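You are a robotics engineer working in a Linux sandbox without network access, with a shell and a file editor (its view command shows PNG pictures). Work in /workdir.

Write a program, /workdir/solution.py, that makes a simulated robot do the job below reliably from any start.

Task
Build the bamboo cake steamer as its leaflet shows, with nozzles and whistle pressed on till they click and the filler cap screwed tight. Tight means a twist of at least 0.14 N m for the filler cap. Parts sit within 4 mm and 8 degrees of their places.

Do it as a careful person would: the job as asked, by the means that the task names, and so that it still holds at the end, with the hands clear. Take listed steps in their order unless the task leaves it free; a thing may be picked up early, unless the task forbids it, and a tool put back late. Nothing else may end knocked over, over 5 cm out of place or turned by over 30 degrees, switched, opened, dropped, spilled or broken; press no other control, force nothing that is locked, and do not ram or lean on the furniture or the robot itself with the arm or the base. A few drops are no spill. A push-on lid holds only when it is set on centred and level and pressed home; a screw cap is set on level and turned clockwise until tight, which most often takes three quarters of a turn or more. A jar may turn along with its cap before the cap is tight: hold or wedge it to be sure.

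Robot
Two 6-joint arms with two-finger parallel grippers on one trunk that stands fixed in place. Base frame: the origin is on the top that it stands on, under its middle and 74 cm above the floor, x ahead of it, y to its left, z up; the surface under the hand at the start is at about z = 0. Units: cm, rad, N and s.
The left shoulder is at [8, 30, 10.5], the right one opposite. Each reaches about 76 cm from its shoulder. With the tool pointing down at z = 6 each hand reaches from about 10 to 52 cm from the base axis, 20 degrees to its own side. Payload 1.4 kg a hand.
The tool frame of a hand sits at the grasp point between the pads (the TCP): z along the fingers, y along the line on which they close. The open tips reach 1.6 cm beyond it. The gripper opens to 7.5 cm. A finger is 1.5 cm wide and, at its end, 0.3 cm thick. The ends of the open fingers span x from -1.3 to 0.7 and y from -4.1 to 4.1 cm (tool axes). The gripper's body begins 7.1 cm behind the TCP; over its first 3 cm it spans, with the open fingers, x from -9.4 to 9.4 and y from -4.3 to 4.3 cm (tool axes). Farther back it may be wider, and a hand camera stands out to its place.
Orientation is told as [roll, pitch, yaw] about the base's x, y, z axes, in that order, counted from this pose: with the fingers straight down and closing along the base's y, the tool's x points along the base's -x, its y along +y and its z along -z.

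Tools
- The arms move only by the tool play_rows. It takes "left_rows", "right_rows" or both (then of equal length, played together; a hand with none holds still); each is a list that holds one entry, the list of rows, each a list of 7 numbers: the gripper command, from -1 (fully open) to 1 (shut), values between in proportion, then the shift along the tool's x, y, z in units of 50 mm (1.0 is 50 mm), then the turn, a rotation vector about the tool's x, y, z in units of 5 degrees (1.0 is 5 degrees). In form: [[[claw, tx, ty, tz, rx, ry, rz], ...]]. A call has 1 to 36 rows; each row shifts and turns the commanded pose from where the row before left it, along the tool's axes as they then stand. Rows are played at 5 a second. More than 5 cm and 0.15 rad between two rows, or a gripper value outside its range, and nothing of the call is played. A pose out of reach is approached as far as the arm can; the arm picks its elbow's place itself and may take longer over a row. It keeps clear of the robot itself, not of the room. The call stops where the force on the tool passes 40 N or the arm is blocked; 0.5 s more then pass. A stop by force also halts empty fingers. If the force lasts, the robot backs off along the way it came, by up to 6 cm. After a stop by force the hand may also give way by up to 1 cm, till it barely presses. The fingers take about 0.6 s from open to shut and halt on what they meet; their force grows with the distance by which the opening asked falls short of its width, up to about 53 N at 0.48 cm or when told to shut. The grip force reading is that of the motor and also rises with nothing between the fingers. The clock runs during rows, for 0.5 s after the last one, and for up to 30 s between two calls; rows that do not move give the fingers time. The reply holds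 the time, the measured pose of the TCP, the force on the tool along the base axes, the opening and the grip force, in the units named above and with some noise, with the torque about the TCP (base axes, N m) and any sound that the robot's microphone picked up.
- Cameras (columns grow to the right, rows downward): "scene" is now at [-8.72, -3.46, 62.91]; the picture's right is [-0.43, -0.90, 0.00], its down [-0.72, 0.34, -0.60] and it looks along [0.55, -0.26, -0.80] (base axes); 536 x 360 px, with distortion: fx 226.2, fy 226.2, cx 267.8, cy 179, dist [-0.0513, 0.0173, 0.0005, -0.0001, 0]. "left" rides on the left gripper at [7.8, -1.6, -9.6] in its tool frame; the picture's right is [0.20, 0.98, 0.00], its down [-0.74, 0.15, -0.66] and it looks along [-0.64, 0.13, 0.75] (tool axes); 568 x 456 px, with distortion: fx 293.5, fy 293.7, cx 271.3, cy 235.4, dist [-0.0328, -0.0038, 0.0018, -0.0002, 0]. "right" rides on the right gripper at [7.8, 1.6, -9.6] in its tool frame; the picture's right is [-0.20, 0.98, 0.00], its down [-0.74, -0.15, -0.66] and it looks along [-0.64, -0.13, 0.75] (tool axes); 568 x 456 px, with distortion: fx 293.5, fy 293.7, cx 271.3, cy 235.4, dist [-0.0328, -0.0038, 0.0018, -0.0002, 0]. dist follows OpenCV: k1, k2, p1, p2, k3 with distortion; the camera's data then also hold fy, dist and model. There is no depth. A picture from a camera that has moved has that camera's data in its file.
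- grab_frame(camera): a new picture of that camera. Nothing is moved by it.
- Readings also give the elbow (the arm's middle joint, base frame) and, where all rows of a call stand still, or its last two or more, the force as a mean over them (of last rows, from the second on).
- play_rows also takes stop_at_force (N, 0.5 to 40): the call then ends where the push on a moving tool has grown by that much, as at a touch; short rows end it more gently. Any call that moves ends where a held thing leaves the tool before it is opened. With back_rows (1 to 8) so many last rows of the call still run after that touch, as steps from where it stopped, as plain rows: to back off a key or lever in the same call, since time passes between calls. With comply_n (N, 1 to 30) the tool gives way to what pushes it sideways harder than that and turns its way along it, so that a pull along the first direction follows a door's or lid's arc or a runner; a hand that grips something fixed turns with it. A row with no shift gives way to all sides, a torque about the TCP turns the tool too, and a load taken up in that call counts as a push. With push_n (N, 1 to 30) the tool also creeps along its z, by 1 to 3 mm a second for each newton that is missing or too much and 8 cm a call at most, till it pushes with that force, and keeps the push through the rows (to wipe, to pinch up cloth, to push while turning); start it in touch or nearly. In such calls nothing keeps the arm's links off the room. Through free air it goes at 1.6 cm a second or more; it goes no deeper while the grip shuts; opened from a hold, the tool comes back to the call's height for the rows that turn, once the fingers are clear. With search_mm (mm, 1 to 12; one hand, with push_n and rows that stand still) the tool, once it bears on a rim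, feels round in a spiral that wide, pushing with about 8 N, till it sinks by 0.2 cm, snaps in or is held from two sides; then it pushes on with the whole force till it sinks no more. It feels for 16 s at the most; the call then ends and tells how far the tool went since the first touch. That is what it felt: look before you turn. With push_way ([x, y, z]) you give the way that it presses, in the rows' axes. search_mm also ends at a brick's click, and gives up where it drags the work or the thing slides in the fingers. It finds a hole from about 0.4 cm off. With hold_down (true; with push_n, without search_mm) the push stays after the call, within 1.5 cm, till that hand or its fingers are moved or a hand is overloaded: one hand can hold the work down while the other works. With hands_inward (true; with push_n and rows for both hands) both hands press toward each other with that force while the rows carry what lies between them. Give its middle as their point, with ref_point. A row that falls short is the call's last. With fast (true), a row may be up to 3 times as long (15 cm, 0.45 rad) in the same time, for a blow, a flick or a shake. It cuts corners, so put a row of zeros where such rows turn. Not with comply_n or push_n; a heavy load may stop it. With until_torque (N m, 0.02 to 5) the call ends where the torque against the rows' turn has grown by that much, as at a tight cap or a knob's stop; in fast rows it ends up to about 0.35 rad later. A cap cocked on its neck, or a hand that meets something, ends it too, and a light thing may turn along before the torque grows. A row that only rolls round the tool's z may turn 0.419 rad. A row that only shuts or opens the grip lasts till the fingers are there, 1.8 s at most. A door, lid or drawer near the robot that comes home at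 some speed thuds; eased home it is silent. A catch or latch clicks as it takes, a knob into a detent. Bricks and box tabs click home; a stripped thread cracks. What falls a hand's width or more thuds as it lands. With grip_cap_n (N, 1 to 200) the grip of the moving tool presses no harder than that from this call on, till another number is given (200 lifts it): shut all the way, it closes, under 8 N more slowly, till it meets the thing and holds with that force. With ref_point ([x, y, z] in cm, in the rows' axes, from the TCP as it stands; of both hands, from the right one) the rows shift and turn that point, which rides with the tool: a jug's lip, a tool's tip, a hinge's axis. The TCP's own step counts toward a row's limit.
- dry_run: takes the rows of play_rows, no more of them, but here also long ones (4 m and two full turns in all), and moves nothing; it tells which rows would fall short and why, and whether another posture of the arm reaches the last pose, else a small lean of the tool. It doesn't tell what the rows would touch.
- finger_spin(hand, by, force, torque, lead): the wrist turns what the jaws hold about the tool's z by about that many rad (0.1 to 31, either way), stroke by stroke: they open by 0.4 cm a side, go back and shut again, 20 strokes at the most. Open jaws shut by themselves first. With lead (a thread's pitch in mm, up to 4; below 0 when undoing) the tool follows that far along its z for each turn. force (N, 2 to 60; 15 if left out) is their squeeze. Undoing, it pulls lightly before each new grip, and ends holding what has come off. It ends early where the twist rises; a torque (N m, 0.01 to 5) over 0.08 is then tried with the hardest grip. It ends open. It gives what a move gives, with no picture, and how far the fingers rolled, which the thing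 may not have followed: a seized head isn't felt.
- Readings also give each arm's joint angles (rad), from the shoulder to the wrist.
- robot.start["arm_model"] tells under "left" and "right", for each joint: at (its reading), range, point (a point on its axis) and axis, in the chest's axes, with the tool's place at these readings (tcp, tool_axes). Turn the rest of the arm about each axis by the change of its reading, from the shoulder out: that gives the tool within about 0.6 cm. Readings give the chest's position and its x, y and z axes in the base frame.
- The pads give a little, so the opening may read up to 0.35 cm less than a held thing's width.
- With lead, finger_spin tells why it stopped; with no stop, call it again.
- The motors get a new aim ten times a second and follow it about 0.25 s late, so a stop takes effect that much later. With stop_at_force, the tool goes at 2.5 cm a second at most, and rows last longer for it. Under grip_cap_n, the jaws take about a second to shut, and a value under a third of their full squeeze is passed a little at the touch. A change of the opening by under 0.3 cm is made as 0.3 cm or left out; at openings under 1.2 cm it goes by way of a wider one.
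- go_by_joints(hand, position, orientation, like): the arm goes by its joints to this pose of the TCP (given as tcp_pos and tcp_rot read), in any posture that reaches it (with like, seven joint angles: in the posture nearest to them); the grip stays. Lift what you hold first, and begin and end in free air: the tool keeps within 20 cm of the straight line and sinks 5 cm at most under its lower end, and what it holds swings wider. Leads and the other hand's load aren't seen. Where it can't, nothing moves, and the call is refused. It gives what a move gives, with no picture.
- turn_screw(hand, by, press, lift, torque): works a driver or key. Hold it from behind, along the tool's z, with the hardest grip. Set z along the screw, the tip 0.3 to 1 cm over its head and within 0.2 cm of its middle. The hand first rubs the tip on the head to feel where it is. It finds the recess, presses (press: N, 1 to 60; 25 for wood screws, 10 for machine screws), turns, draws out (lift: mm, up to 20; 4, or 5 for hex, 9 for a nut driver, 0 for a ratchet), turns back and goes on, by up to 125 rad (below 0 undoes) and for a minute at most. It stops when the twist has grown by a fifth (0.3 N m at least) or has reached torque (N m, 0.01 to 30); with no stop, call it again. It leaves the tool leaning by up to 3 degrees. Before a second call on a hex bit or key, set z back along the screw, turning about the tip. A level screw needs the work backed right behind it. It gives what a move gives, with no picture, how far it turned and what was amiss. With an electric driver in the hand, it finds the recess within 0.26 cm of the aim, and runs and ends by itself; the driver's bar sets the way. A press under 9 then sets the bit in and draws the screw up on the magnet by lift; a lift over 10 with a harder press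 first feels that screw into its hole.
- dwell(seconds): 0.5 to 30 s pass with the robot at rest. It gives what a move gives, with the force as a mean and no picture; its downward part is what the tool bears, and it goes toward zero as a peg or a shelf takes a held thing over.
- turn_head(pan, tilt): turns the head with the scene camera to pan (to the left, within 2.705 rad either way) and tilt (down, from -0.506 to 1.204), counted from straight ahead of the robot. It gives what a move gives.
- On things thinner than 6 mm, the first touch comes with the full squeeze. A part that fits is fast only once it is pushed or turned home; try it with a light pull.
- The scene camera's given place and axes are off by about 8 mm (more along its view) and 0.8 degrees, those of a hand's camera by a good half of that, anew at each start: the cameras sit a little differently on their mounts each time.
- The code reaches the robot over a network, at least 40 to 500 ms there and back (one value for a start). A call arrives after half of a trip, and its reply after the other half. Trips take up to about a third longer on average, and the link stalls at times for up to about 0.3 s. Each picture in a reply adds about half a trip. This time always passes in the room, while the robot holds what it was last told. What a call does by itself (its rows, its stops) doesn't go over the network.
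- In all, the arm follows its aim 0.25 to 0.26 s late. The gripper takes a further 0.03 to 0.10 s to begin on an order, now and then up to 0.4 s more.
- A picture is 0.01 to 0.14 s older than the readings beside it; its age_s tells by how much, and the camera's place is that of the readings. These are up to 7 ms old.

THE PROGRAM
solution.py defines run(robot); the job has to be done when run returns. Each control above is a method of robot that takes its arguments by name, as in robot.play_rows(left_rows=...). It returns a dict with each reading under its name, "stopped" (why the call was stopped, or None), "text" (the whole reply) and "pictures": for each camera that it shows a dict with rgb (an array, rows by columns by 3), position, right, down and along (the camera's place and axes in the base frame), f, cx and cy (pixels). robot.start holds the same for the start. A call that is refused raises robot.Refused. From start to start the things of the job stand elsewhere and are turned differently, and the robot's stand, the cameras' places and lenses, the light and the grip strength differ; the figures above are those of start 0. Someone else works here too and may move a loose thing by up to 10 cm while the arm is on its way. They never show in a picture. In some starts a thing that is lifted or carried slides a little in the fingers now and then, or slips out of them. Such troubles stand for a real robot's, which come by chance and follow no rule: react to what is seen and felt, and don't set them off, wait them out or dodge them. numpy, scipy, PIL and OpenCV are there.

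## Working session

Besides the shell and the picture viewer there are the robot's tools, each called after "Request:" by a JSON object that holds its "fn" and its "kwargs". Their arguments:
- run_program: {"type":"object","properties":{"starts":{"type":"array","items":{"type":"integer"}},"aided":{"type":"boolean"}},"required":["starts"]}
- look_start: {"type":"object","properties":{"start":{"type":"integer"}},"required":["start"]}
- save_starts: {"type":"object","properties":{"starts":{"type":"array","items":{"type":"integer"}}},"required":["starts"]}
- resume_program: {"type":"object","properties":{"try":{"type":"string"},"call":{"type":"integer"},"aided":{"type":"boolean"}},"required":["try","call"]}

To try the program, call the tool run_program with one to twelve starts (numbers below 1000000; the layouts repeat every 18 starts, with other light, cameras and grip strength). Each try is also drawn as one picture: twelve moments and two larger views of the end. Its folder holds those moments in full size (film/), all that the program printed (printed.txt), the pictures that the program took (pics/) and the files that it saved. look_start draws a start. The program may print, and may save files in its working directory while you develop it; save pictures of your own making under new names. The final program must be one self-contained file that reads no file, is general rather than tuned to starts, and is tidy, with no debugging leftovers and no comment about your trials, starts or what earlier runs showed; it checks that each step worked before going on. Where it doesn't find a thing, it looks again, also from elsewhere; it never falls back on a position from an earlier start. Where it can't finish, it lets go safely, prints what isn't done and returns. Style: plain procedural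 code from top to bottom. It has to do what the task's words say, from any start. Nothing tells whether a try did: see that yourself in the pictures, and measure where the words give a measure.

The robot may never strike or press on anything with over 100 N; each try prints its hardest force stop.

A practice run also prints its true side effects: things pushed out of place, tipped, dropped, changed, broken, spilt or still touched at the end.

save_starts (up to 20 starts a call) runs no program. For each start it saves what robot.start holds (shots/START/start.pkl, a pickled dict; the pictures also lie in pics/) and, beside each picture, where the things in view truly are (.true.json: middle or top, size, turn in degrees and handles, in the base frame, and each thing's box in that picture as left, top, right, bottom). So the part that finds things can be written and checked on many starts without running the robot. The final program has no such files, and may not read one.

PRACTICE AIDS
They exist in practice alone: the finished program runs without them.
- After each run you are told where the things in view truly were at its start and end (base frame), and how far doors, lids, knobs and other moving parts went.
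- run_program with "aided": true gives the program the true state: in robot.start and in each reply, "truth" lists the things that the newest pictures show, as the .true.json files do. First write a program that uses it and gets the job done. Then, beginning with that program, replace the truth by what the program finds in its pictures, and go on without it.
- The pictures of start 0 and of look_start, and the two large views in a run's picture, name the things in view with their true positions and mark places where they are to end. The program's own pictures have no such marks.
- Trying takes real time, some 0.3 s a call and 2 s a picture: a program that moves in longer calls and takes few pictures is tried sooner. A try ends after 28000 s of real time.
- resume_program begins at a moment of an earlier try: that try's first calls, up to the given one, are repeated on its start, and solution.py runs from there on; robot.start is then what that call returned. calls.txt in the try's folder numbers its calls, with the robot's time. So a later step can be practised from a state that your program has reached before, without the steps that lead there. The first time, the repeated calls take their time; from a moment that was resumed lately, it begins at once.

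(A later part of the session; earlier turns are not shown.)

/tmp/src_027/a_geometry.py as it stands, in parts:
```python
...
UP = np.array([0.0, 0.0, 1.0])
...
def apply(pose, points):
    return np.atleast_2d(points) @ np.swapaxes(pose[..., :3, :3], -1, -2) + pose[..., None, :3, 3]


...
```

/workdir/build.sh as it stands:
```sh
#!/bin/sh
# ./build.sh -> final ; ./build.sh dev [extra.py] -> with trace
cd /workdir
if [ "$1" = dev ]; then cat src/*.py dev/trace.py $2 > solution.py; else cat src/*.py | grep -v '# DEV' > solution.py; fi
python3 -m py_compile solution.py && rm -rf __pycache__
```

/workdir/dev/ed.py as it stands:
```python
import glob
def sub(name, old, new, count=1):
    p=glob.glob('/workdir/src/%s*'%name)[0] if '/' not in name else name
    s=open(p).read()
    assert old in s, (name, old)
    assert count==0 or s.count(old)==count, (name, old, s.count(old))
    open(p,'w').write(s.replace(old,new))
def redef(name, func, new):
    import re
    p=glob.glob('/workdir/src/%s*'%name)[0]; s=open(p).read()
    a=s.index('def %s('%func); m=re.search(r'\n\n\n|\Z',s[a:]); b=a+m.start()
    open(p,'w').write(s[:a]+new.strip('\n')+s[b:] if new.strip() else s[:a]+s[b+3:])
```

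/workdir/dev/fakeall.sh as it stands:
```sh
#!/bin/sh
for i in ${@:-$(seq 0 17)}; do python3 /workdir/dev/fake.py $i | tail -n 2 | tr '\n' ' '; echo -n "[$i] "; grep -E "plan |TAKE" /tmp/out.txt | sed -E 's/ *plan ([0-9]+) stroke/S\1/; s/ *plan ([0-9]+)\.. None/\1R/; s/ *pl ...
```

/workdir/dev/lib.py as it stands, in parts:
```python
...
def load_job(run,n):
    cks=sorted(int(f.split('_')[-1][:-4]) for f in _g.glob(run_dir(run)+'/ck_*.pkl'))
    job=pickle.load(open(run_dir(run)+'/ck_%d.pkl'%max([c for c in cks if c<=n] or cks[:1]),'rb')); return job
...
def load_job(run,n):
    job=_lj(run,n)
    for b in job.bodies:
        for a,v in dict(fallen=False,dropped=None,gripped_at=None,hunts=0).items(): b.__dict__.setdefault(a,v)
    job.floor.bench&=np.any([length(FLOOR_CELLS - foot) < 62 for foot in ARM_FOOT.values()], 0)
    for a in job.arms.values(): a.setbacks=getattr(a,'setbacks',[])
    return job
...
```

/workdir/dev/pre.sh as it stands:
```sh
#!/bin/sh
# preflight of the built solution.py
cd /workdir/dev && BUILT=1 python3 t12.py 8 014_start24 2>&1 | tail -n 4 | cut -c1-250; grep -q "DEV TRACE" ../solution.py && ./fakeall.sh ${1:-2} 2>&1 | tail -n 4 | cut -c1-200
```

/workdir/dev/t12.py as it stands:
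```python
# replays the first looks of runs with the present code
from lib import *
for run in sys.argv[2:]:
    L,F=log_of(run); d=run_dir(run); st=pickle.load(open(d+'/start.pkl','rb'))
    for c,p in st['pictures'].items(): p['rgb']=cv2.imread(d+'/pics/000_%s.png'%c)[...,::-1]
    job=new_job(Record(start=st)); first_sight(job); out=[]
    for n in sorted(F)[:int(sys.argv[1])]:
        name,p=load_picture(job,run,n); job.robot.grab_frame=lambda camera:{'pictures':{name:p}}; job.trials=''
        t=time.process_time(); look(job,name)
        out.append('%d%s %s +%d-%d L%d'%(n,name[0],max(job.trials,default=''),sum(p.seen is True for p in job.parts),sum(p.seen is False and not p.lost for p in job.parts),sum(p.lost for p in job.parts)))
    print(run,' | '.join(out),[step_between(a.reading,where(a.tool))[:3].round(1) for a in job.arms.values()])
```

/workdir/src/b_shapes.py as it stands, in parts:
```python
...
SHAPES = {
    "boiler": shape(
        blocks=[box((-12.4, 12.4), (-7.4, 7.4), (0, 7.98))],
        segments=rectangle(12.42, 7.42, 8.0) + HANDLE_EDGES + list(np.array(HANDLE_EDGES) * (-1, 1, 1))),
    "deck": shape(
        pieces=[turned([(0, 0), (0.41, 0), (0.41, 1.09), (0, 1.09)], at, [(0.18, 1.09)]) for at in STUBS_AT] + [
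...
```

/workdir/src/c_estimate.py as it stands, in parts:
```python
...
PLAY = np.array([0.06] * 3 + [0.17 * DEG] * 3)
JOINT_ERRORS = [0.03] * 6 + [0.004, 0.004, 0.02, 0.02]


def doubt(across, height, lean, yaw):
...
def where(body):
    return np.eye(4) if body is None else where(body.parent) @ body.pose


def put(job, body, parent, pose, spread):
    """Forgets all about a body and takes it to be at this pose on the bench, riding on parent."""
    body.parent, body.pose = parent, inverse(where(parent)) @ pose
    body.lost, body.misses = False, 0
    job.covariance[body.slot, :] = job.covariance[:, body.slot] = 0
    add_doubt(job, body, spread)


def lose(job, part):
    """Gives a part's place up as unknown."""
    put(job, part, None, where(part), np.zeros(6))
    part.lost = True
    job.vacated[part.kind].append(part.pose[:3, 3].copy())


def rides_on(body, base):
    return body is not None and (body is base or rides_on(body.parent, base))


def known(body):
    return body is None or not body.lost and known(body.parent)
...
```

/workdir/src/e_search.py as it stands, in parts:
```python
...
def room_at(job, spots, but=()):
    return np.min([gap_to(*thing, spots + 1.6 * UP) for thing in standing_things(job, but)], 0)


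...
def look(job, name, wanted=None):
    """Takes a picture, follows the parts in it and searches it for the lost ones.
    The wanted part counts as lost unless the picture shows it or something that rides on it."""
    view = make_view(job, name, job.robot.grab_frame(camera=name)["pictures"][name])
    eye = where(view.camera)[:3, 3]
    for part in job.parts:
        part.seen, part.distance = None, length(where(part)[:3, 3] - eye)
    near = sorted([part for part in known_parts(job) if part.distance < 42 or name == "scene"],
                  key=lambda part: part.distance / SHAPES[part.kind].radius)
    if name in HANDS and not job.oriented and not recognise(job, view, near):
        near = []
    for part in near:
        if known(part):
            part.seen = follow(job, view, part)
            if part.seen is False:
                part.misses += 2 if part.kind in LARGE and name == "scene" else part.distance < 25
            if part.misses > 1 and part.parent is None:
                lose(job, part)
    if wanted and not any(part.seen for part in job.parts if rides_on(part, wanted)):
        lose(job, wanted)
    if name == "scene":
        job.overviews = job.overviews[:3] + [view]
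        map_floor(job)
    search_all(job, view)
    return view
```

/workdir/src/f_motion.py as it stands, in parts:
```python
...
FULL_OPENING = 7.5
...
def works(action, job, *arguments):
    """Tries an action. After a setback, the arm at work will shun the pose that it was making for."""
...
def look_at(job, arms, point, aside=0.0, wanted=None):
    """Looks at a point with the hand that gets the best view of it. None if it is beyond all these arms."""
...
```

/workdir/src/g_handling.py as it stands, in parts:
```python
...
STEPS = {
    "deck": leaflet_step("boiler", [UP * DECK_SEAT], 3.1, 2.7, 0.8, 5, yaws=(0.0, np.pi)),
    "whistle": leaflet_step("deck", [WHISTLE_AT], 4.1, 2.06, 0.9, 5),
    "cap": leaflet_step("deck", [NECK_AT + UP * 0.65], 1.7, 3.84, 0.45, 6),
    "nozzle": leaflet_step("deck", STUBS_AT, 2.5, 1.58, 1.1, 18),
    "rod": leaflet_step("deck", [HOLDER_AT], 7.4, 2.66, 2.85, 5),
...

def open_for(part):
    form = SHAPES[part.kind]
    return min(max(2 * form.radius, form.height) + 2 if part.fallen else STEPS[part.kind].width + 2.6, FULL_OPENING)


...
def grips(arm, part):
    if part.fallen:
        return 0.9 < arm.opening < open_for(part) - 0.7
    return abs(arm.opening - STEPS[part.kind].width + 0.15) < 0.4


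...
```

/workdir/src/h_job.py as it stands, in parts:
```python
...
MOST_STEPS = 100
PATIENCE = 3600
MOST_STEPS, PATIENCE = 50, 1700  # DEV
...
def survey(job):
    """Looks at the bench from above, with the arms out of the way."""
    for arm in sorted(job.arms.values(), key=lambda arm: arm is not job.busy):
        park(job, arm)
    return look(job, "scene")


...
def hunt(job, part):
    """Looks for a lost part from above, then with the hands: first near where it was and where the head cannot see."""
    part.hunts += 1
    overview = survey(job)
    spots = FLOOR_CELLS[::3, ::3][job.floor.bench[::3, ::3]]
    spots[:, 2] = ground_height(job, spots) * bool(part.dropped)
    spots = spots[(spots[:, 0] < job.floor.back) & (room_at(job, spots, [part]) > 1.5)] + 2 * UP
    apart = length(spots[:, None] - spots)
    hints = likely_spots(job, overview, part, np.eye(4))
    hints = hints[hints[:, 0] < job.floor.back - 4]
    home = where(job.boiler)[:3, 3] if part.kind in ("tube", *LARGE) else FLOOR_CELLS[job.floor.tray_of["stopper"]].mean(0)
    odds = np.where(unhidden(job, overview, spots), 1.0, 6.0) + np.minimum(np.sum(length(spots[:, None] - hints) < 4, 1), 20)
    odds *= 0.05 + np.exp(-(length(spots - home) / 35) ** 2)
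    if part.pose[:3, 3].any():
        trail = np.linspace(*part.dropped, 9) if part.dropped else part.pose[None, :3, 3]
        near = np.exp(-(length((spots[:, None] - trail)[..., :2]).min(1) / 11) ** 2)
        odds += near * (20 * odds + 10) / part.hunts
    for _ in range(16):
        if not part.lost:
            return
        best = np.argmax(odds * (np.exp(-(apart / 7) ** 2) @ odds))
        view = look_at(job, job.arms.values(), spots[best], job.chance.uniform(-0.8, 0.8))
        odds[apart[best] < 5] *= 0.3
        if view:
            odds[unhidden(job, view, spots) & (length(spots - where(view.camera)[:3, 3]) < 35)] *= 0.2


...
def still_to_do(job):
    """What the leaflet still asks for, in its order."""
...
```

```bash
cd /workdir/dev && cat > /tmp/e7.py <<'E'
exec(open('/workdir/dev/ed.py').read())
redef('g_','open_for','''
def open_for(job, part):
    """How far the fingers open for a part: less where it stands close to others."""
    form, width = SHAPES[part.kind], STEPS[part.kind].width
    if part.fallen:
        return min(max(2 * form.radius, form.height) + 2, FULL_OPENING)
    room = room_at(job, where(part)[:3, 3] + UP, [part])
    return float(np.clip(2 * room - 2, width + 1.3, width + 2.6))
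''')
sub('g_','return 0.9 < arm.opening < open_for(part) - 0.7','return arm.claw == 1 and arm.opening > 0.9')
sub('g_','open_for(part)','open_for(job, part)',0)
sub('h_','open_for(part)','open_for(job, part)',0)
sub('h_','for _ in range(16):','for _ in range(8 * min(part.hunts, 2)):')
E
python3 /tmp/e7.py
cat > t29.py <<'E'
exec(open('lib.py').read())
import collections
C=collections.Counter()
for d in sorted(glob.glob('/workdir/runs/02[358]_start*')):
    mx={}
    for f in glob.glob(d+'/ck_*.pkl'):
        job=pickle.load(open(f,'rb'))
        for i,p in enumerate(job.parts):
            if p.seat and p.misses: mx[p.kind+str(i)]=max(mx.get(p.kind+str(i),0),int(p.misses))
    print(d.split('/')[-1],{k:v for k,v in mx.items() if v>1})
E
python3 t29.py; cd ..; ./build.sh dev; (dev/fakeall.sh 3 4; grep -c WAY /tmp/out.txt; grep WAY /tmp/out.txt | head)
```

```text
023_start2004 {}
023_start36 {}
023_start51 {}
023_start57 {'cap2': 3}
023_start58 {}
023_start59 {}
023_start60 {}
023_start61 {}
023_start62 {}
023_start63 {}
023_start64 {}
023_start68 {}
025_start72 {}
025_start73 {}
025_start74 {}
025_start76 {}
025_start81 {}
025_start83 {}
025_start84 {}
025_start85 {}
025_start86 {}
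025_start87 {}
025_start88 {}
025_start89 {}
028_start100 {}
028_start103 {}
028_start104 {}
028_start106 {}
028_start90 {}
028_start91 {}
028_start93 {}
028_start94 {}
028_start95 {}
028_start96 {}
028_start97 {}
028_start98 {}
The steamer is built. [3] 8:lde 1:rwh 7:lca S244:lno 4:lno 5:rno 6:lno 3:rro 0:rcu 0:rcu 1:rcu 1:lcu 0:ltu 0:ltu 0:ltu 1:ltu 0:lst 1:rst 2:rst 3:lst 
The steamer is built. [4] 8:lde 2:rwh 3:rca S264:lno 5:rno 8:lno 39:rno 3:rro 0:rcu 0:rcu 0:rcu 1:lcu 0:ltu 0:ltu 0:ltu 1:ltu 0:lst 1:rst 0:rst 1:rst 
0/workdir/solution.py:1406: DeprecationWarning: Conversion of an array with ndim > 0 to a scalar is deprecated, and will error in future. Ensure you extract a single element from your array before performing this operation. (Deprecated NumPy 1.25.)
  return float(np.clip(2 * room - 2, width + 1.3, width + 2.6))
/workdir/solution.py:1406: DeprecationWarning: Conversion of an array with ndim > 0 to a scalar is deprecated, and will error in future. Ensure you extract a single element from your array before performing this operation. (Deprecated NumPy 1.25.)
  return float(np.clip(2 * room - 2, width + 1.3, width + 2.6))
```

```bash
cd /workdir/dev && cat > t29.py <<'E'
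exec(open('lib.py').read())
for d in sorted(glob.glob('/workdir/runs/02[358]_start*')):
    job=load_job(d.split('/')[-1],99999)
    print(d.split('/')[-1][-8:],' '.join(p.kind[:2]+{True:'+',False:'-',None:'?'}[p.seen] for p in job.parts if p.seat and p.kind in('tube','stopper','rod','cap','whistle') and p.seen is not True),end=' | ')
E
python3 t29.py; cat ../src/b_shapes.py | sed -n 1,187p
```

```text
tart2004 wh- | _start36 ca- tu? tu? | _start51  | _start57 wh? | _start58  | _start59  | _start60 wh- | _start61  | _start62 tu? tu? | _start63  | _start64 tu? | _start68  | _start72 ca- tu? | _start73 wh- | _start74 ca? | _start76 tu? | _start81 tu? | _start83  | _start84  | _start85  | _start86  | _start87 tu? | _start88 ca? | _start89  | start100 tu? tu? | start103 tu? | start104  | start106  | _start90 ca- tu? | _start91  | _start93 wh? | _start94  | _start95  | _start96 wh- tu? | _start97  | _start98  | # ---------------------------------------------------------------- shapes
# A shape is made of turned pieces, convex blocks and straight edges. Its origin is at its foot.


def turned(profile, at=(0, 0, 0), marks=()):
    """A piece turned from a profile of (radius, height); marks are more rings to be seen on it."""
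    profile = np.array(profile, float)
    rings = np.array([ring for ring in [*profile, *marks] if ring[0] > 0])
    return Record(profile=profile, at=np.array(at, float), rings=rings,
                  radius=profile[:, 0].max(), height=profile[:, 1].max())


def block(corners):
    """A convex piece, as the planes that bound it."""
    return np.unique(ConvexHull(corners).equations.round(4), axis=0)


def box(*spans):
    return block(list(itertools.product(*spans)))


def straight_edges(segments, spacing):
    """Points along the segments, each followed by its direction."""
    rows = [np.zeros((0, 6))]
    for start, end in np.array(segments, float):
        count = int(length(end - start) / spacing) + 2
        points = start + (end - start) * np.linspace(0.1, 0.9, count)[:, None]
        rows.append(np.c_[points, np.tile(unit(end - start), (count, 1))])
    return np.vstack(rows)


def rectangle(x, y, z):
    corners = [(x, y, z), (-x, y, z), (-x, -y, z), (x, -y, z)]
    return list(zip(corners, corners[1:] + corners[:1]))


def shape(pieces=(), blocks=(), segments=(), spacing=0.6):
    edges = straight_edges(segments, spacing)
    return Record(pieces=pieces, blocks=blocks, edges=edges,
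                  radius=max([piece.radius for piece in pieces] + list(length(edges[:, :2]))),
                  height=max([piece.height + piece.at[2] for piece in pieces] + list(edges[:, 2])))


def fingers_shape(opening):
    """Both fingers and the gripper's body, in the tool's frame."""
    tip, knuckle, root = (0.67, 0.24, 1.48), (0.74, 0.67, -1.29), (0.64, 2.31, -4.91)
    toe, heel, spine = (0.6, 0, 1.62), (-0.69, -0.06, 1.33), (-6.62, 0.28, -5.5)
    blade = [tip, knuckle, toe, heel, (0.74, 0, -1.29), (-3, 0, -1.29)]
    wedge = [knuckle, root, spine, (0.74, 0, -1.29), (-3, 0, -1.29), (0.7, 0, -7), (0.7, 2.5, -7), (-7, 2.5, -7)]
    lines = [(tip, knuckle), (knuckle, root), ((0.67, 0.05, 1.5), (0.67, 0.2, 1.5))]
    if opening > 5:
        lines += [(toe, heel), (heel, spine)]
    blocks, segments = [box((-9.4, 1.0), (-4.3, 4.3), (-12, -6.3))], []
    for side in (-1, 1):
        blocks += [block((np.array(piece) + (0, opening / 2, 0)) * (1, side, 1)) for piece in (blade, wedge)]
        segments += list((np.array(lines) + (0, opening / 2, 0)) * (1, side, 1))
    return shape(blocks=blocks, segments=segments, spacing=0.3)


BOILER_SIZE = (12.5, 7.5, 8.0)
DECK_SIZE = (12.7, 7.7, 1.02)
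DECK_SEAT = 7.2
DECK_TOP = DECK_SEAT + DECK_SIZE[2]
TRAY_FLOOR = 0.4
TRAY_RIM = 1.5
KNOB_AT = (0.0, 1.2, DECK_SIZE[2])
NECK_AT = (-8.52, 4.0, DECK_SIZE[2])
HOLDER_AT = (5.02, 4.81, DECK_SIZE[2])
WHISTLE_AT = (10.02, 4.2, DECK_SIZE[2])
STUBS_AT = [(x, -3.61, DECK_SIZE[2]) for x in (-9.92, -3.31, 3.31, 9.92)]
HANDLE_EDGES = [((13.9, -3, 5.95), (13.9, 3, 5.95)), ((12.52, -3, 6.55), (12.52, 3, 6.55)),
                ((12.7, -2.95, 6.3), (13.7, -2.95, 6.3)), ((12.7, 2.95, 6.3), (13.7, 2.95, 6.3))]

SHAPES = {
    "boiler": shape(
        blocks=[box((-12.4, 12.4), (-7.4, 7.4), (0, 7.98))],
        segments=rectangle(12.42, 7.42, 8.0) + HANDLE_EDGES + list(np.array(HANDLE_EDGES) * (-1, 1, 1))),
    "deck": shape(
        pieces=[turned([(0, 0), (0.41, 0), (0.41, 1.09), (0, 1.09)], at, [(0.18, 1.09)]) for at in STUBS_AT] + [
            turned([(0, 0), (0.33, 0), (0.33, 0.92), (0, 0.92)], WHISTLE_AT),
            turned([(0, 0), (1.29, 0), (1.29, 1.08), (0, 1.08)], NECK_AT, [(1.03, 1.08)]),
            turned([(0.66, 0), (1.01, 0), (1.01, 2.85), (0.66, 2.85)], HOLDER_AT),
            turned([(0, 0), (0.75, 0), (0.75, 1.4), (1.35, 1.4), (1.35, 3.03), (0, 3.2)], KNOB_AT)],
        blocks=[box((-12.7, 12.7), (-7.7, 7.7), (0.8, 1.0))],
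        segments=rectangle(*DECK_SIZE)),
    "cap": shape([turned([(0, 0), (1.75, 0), (1.75, 1.3), (1.94, 1.3), (1.94, 2.29), (0, 2.31)], marks=[(1.35, 0)])]),
    "whistle": shape([turned([(0, 0), (1.06, 0), (1.06, 1.15), (0.69, 1.15), (0.69, 3.7), (1.03, 3.7),
                              (1.03, 4.85), (0, 5.24)], marks=[(0.18, 5.24), (0.35, 0)])]),
    "nozzle": shape([turned([(0, 0), (1.17, 0), (1.17, 1.1), (0.79, 1.1), (0.79, 2.96), (0.61, 3.2), (0, 3.2)],
                            marks=[(0.22, 3.2), (0.43, 0)])]),
    "rod": shape([turned([(0, 0), (0.58, 0), (0.58, 7.02), (1.33, 7.02), (1.33, 8.03), (0, 8.2)])]),
    "cup": shape([turned([(0, 0), (1.36, 0), (1.36, 1.78), (2.37, 1.78), (2.37, 3.11), (2.21, 3.11),
                          (2.21, 1.9), (0, 1.9)], marks=[(0.88, 0)])]),
    "tube": shape([turned([(1.42, 0), (1.94, 0), (1.94, 6.19), (1.42, 6.19)])]),
    "stopper": shape([turned([(0, 0), (1.1, 0), (1.1, 1.05), (2.1, 1.07), (0.74, 1.59), (0.74, 2.88), (0, 3.1)])]),
}

# The leans, in degrees, at which each small part may come to lie when it falls over.
FALLEN_LEANS = {"cap": [86, 180], "whistle": [90], "nozzle": [99], "rod": [84], "cup": [60, 90, 180], "tube": [90],
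                "stopper": [47, 127]}

ARM_BASE = Record(pieces=[turned([(0, 0), (5, 0), (5, 15), (0, 15)])], blocks=[box((-4.5, 4.5), (-11, 11), (0, 1))])
HEAD_POLE = Record(
    pieces=[turned([(0, 0), (5.5, 0), (5.5, 6), (0, 6)]), turned([(0, 0), (3.5, 0), (3.5, 11.5), (0, 11.5)])],
    blocks=[block([(x - 0.36 * (z - 11), y, z) for x, y, z in itertools.product((-2.2, 2.2), (-2.2, 2.2), (11, 60))])])
ROBOT_FEET = [(HEAD_POLE, np.eye(4))] + [(ARM_BASE, pose_of(foot)) for foot in ARM_FOOT.values()]


def resting(kind, axes, height):
    """The pose of a part that rests on level ground with these axes, with this height on its axis over the origin."""
    axis = axes[..., 2]
    profile = SHAPES[kind].pieces[0].profile if kind in FALLEN_LEANS else np.zeros((1, 2))
    lowest = np.min(axis[..., 2:] * profile[:, 1] - length(axis[..., None, :2]) * profile[:, 0], -1, keepdims=True)
    return pose_of(-np.concatenate([height * axis[..., :2], lowest], -1), axes)


def outline(form, eye):
    """Where a shape may show edges to an eye: points, each followed by the edge's direction."""
    rows = [form.edges]
    for piece in form.pieces:
        for radius, height in piece.rings:
            angle = np.linspace(0, 2 * np.pi, int(10 + 14 * radius), endpoint=False)
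            cos, sin, zero = np.cos(angle), np.sin(angle), 0 * angle
            rows.append(np.c_[piece.at + np.c_[radius * cos, radius * sin, zero + height], -sin, cos, zero])
        way = eye - piece.at
        for (radius, low), (other, high) in zip(piece.profile, piece.profile[1:]):
            if radius == other and high - low > 0.4:
                heights = low + (high - low) * np.linspace(0.12, 0.88, 3 + int(2 * (high - low)))
                for side in (-1, 1):
                    angle = np.arctan2(way[1], way[0]) + side * np.arccos(min(1, radius / (length(way[:2]) + 1e-6)))
                    foot = piece.at + (radius + 0.005) * np.array([np.cos(angle), np.sin(angle), 0])
                    rows.append(np.c_[foot + np.outer(heights, UP), np.tile(UP, (len(heights), 1))])
    return np.vstack(rows)


def behind_piece(piece, points, rays):
    """Which of the rays from these points run into a turned piece."""
    start = piece.profile
    widen, rise = (np.roll(start, -1, 0) - start).T
    rise = np.where(abs(rise) < 0.002, 0.002, rise)
    radius = start[:, 0] + widen / rise * (points[:, 2:] - start[:, 1])
    growth = widen / rise * rays[:, 2:]
    a = np.sum(rays[:, :2] ** 2, 1)[:, None] - growth**2 + 1e-12
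    b = np.sum(points[:, :2] * rays[:, :2], 1)[:, None] - radius * growth
    square = b * b - a * (np.sum(points[:, :2] ** 2, 1)[:, None] - radius**2)
    hit = np.zeros(len(points), bool)
    for sign in (-1, 1):
        far = (sign * np.sqrt(np.maximum(square, 0)) - b) / a
        share = (points[:, 2:] + far * rays[:, 2:] - start[:, 1]) / rise
        hit |= np.any((square > 0) & (far > 0.04) & (share >= 0) & (share <= 1), axis=1)
    return hit


def behind_block(planes, points, rays):
    gap, rate = points @ planes[:, :3].T + planes[:, 3], rays @ planes[:, :3].T + 1e-9
    enter = np.where(rate < 0, -gap / rate, 0.04).max(1)
    leave = np.where(rate > 0, -gap / rate, np.inf).min(1)
    return leave > enter


def hidden_by(form, pose, points, eye):
    """Which points a shape at this pose hides from the eye."""
    points, eye = apply(inverse(pose), points), apply(inverse(pose), eye)
    rays = unit(eye - points)
    hit = np.zeros(len(points), bool)
    for planes in form.blocks:
        hit |= behind_block(planes, points, rays) & behind_block(planes, eye + 0 * points, -rays)
    for piece in form.pieces:
        middle = piece.at + UP * piece.height / 2
        near = length(np.cross(middle - points, rays)) < np.hypot(piece.radius, piece.height / 2)
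        near &= np.sum((middle - eye) * rays, 1) < 0
        if near.any():
            hit[near] |= behind_piece(piece, points[near] - piece.at, rays[near])
    return hit


def gap_to(form, pose, points):
    """How far each point is from a shape at this pose."""
    points = apply(inverse(pose), points)
    gaps = [np.max(points @ planes[:, :3].T + planes[:, 3], axis=-1) for planes in form.blocks]
    for piece in form.pieces:
        local = points - piece.at
        gaps.append(np.maximum(length(local[..., :2]) - piece.radius,
                               abs(local[..., 2] - piece.height / 2) - piece.height / 2))
    return np.min(gaps, axis=0)
```

```bash
cd /workdir/dev && cat > /tmp/e8.py <<'E'
exec(open('/workdir/dev/ed.py').read())
sub('g_','''    room = room_at(job, where(part)[:3, 3] + UP, [part])
    return float(np.clip(2 * room - 2, width + 1.3, width + 2.6))''','''    room = room_at(job, apply(where(part), UP), [part])[0]
    return np.clip(2 * room - 2, width + 1.3, width + 2.6)''')
redef('c_','lose','''
def lose(job, part):
    """Gives a part's place up as unknown. One that merely stood on its seat has fallen off, with all that it bore."""
    if part.seat and part.kind in ("rod", "cup", "tube", "stopper"):
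        for rider in job.parts:
            if rider.parent is part:
                lose(job, rider)
        part.seat, part.dropped = None, [where(part)[:3, 3]] * 2
    put(job, part, None, where(part), np.zeros(6))
    part.lost = True
    job.vacated[part.kind].append(part.pose[:3, 3].copy())
''')
redef('h_','build','''
def inspect(job):
    """Looks the finished steamer over from above, and from close by where a part seems to be missing."""
    survey(job)
    for part in [part for part in job.parts if part.kind in ("rod", "stopper") and part.seen is False]:
        look_at(job, job.arms.values(), where(part)[:3, 3] + UP * (SHAPES[part.kind].height + 1), wanted=part)


def build(job):
    for _ in range(MOST_STEPS):
        if not still_to_do(job) or job.clock > PATIENCE:
            break
        if not works(next_step, job):
            works(stand_back, job)
        elif not still_to_do(job):
            works(inspect, job)
    for _ in range(3):
        if works(stand_back, job):
            break
''')
E
python3 /tmp/e8.py; cd ..; ./build.sh dev; for L in 0 14 16; do dev/fakeall.sh $L; grep WAY /tmp/out.txt | head -5; done; dev/pre.sh 9
```

```text
The steamer is built. [0] 4:rde 0:rwh 3:rca S184:rno 4:rno 4:rno 4:rno 3:rro 0:rcu 0:rcu 0:rcu 0:rcu 0:rtu 0:rtu 0:rtu 0:rtu 0:rst 0:rst 0:rst 0:rst 
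The steamer is built. [14] 21:lde 2:lwh 3:lca S264:lno 4:lno 4:lno 5:rno 8R:rro 2:lro 0:lcu 0:lcu 0:lcu 1:rcu 1:ltu 0:ltu 0:ltu 0:ltu 0:lst 0:lst 2:rst 3:lst 
The steamer is built. [16] 6:lde 1:rwh 4:lca S264:lno 4:lno 4:lno 6:rno 3:rro 0:rcu 1:lcu 0:lcu 3:rcu 1:ltu 0:ltu 0:ltu 0:ltu 0:lst 0:lst 2:rst 3:lst 
014_start24 4s  +21-0 L0 | 6l 3.0 +3-0 L0 | 8l 4.0 +4-0 L0 | 10l 0.9 +3-0 L0 | 12l 2.0 +3-0 L0 | 14l 2.0 +3-0 L0 | 17r 0 +0-0 L0 | 19r 0 +0-0 L0 [array([-1. ,  0.3, -0.8]), array([0., 0., 0.])]
The steamer is built. [9] 2:lde 1:rwh 3:rca S184:rno 4:rno 9:rno 17:rno 0:rro 0:rcu 0:rcu 0:rcu 3:rcu 1:ltu 0:ltu 0:ltu 0:ltu 1:rst 0:rst 0:rst 2:rst 
```

```bash
cd /workdir/dev && cat > /tmp/e9.py <<'E'
exec(open('/workdir/dev/ed.py').read())
sub('c_','if part.seat and part.kind in ("rod", "cup", "tube", "stopper"):','if part.seat and part.kind in STACKED:')
sub('c_','''JOINT_ERRORS = [0.03] * 6 + [0.004, 0.004, 0.02, 0.02]
''','''JOINT_ERRORS = [0.03] * 6 + [0.004, 0.004, 0.02, 0.02]
STACKED = ("rod", "cup", "tube", "stopper")
''')
sub('e_','''            if part.misses > 1 and part.parent is None:
''','''            if (part.misses > 1 and part.parent is None) or (part.misses > 2 and part.seat and part.kind in STACKED):
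''')
E
python3 /tmp/e9.py; cd ..; ./build.sh dev; dev/pre.sh 5
```

```text
014_start24 4s  +21-0 L0 | 6l 3.0 +3-0 L0 | 8l 4.0 +4-0 L0 | 10l 0.9 +3-0 L0 | 12l 2.0 +3-0 L0 | 14l 2.0 +3-0 L0 | 17r 0 +0-0 L0 | 19r 0 +0-0 L0 [array([-1. ,  0.3, -0.8]), array([0., 0., 0.])]
The steamer is built. [5] 8:lde 1:rwh 5:lca S244:lno 4:lno 5:lno 5:rno 3:rro 0:rcu 1:rcu 1:lcu 0:lcu 0:ltu 0:ltu 0:ltu 0:ltu 0:lst 1:lst 2:rst 4:lst 
```

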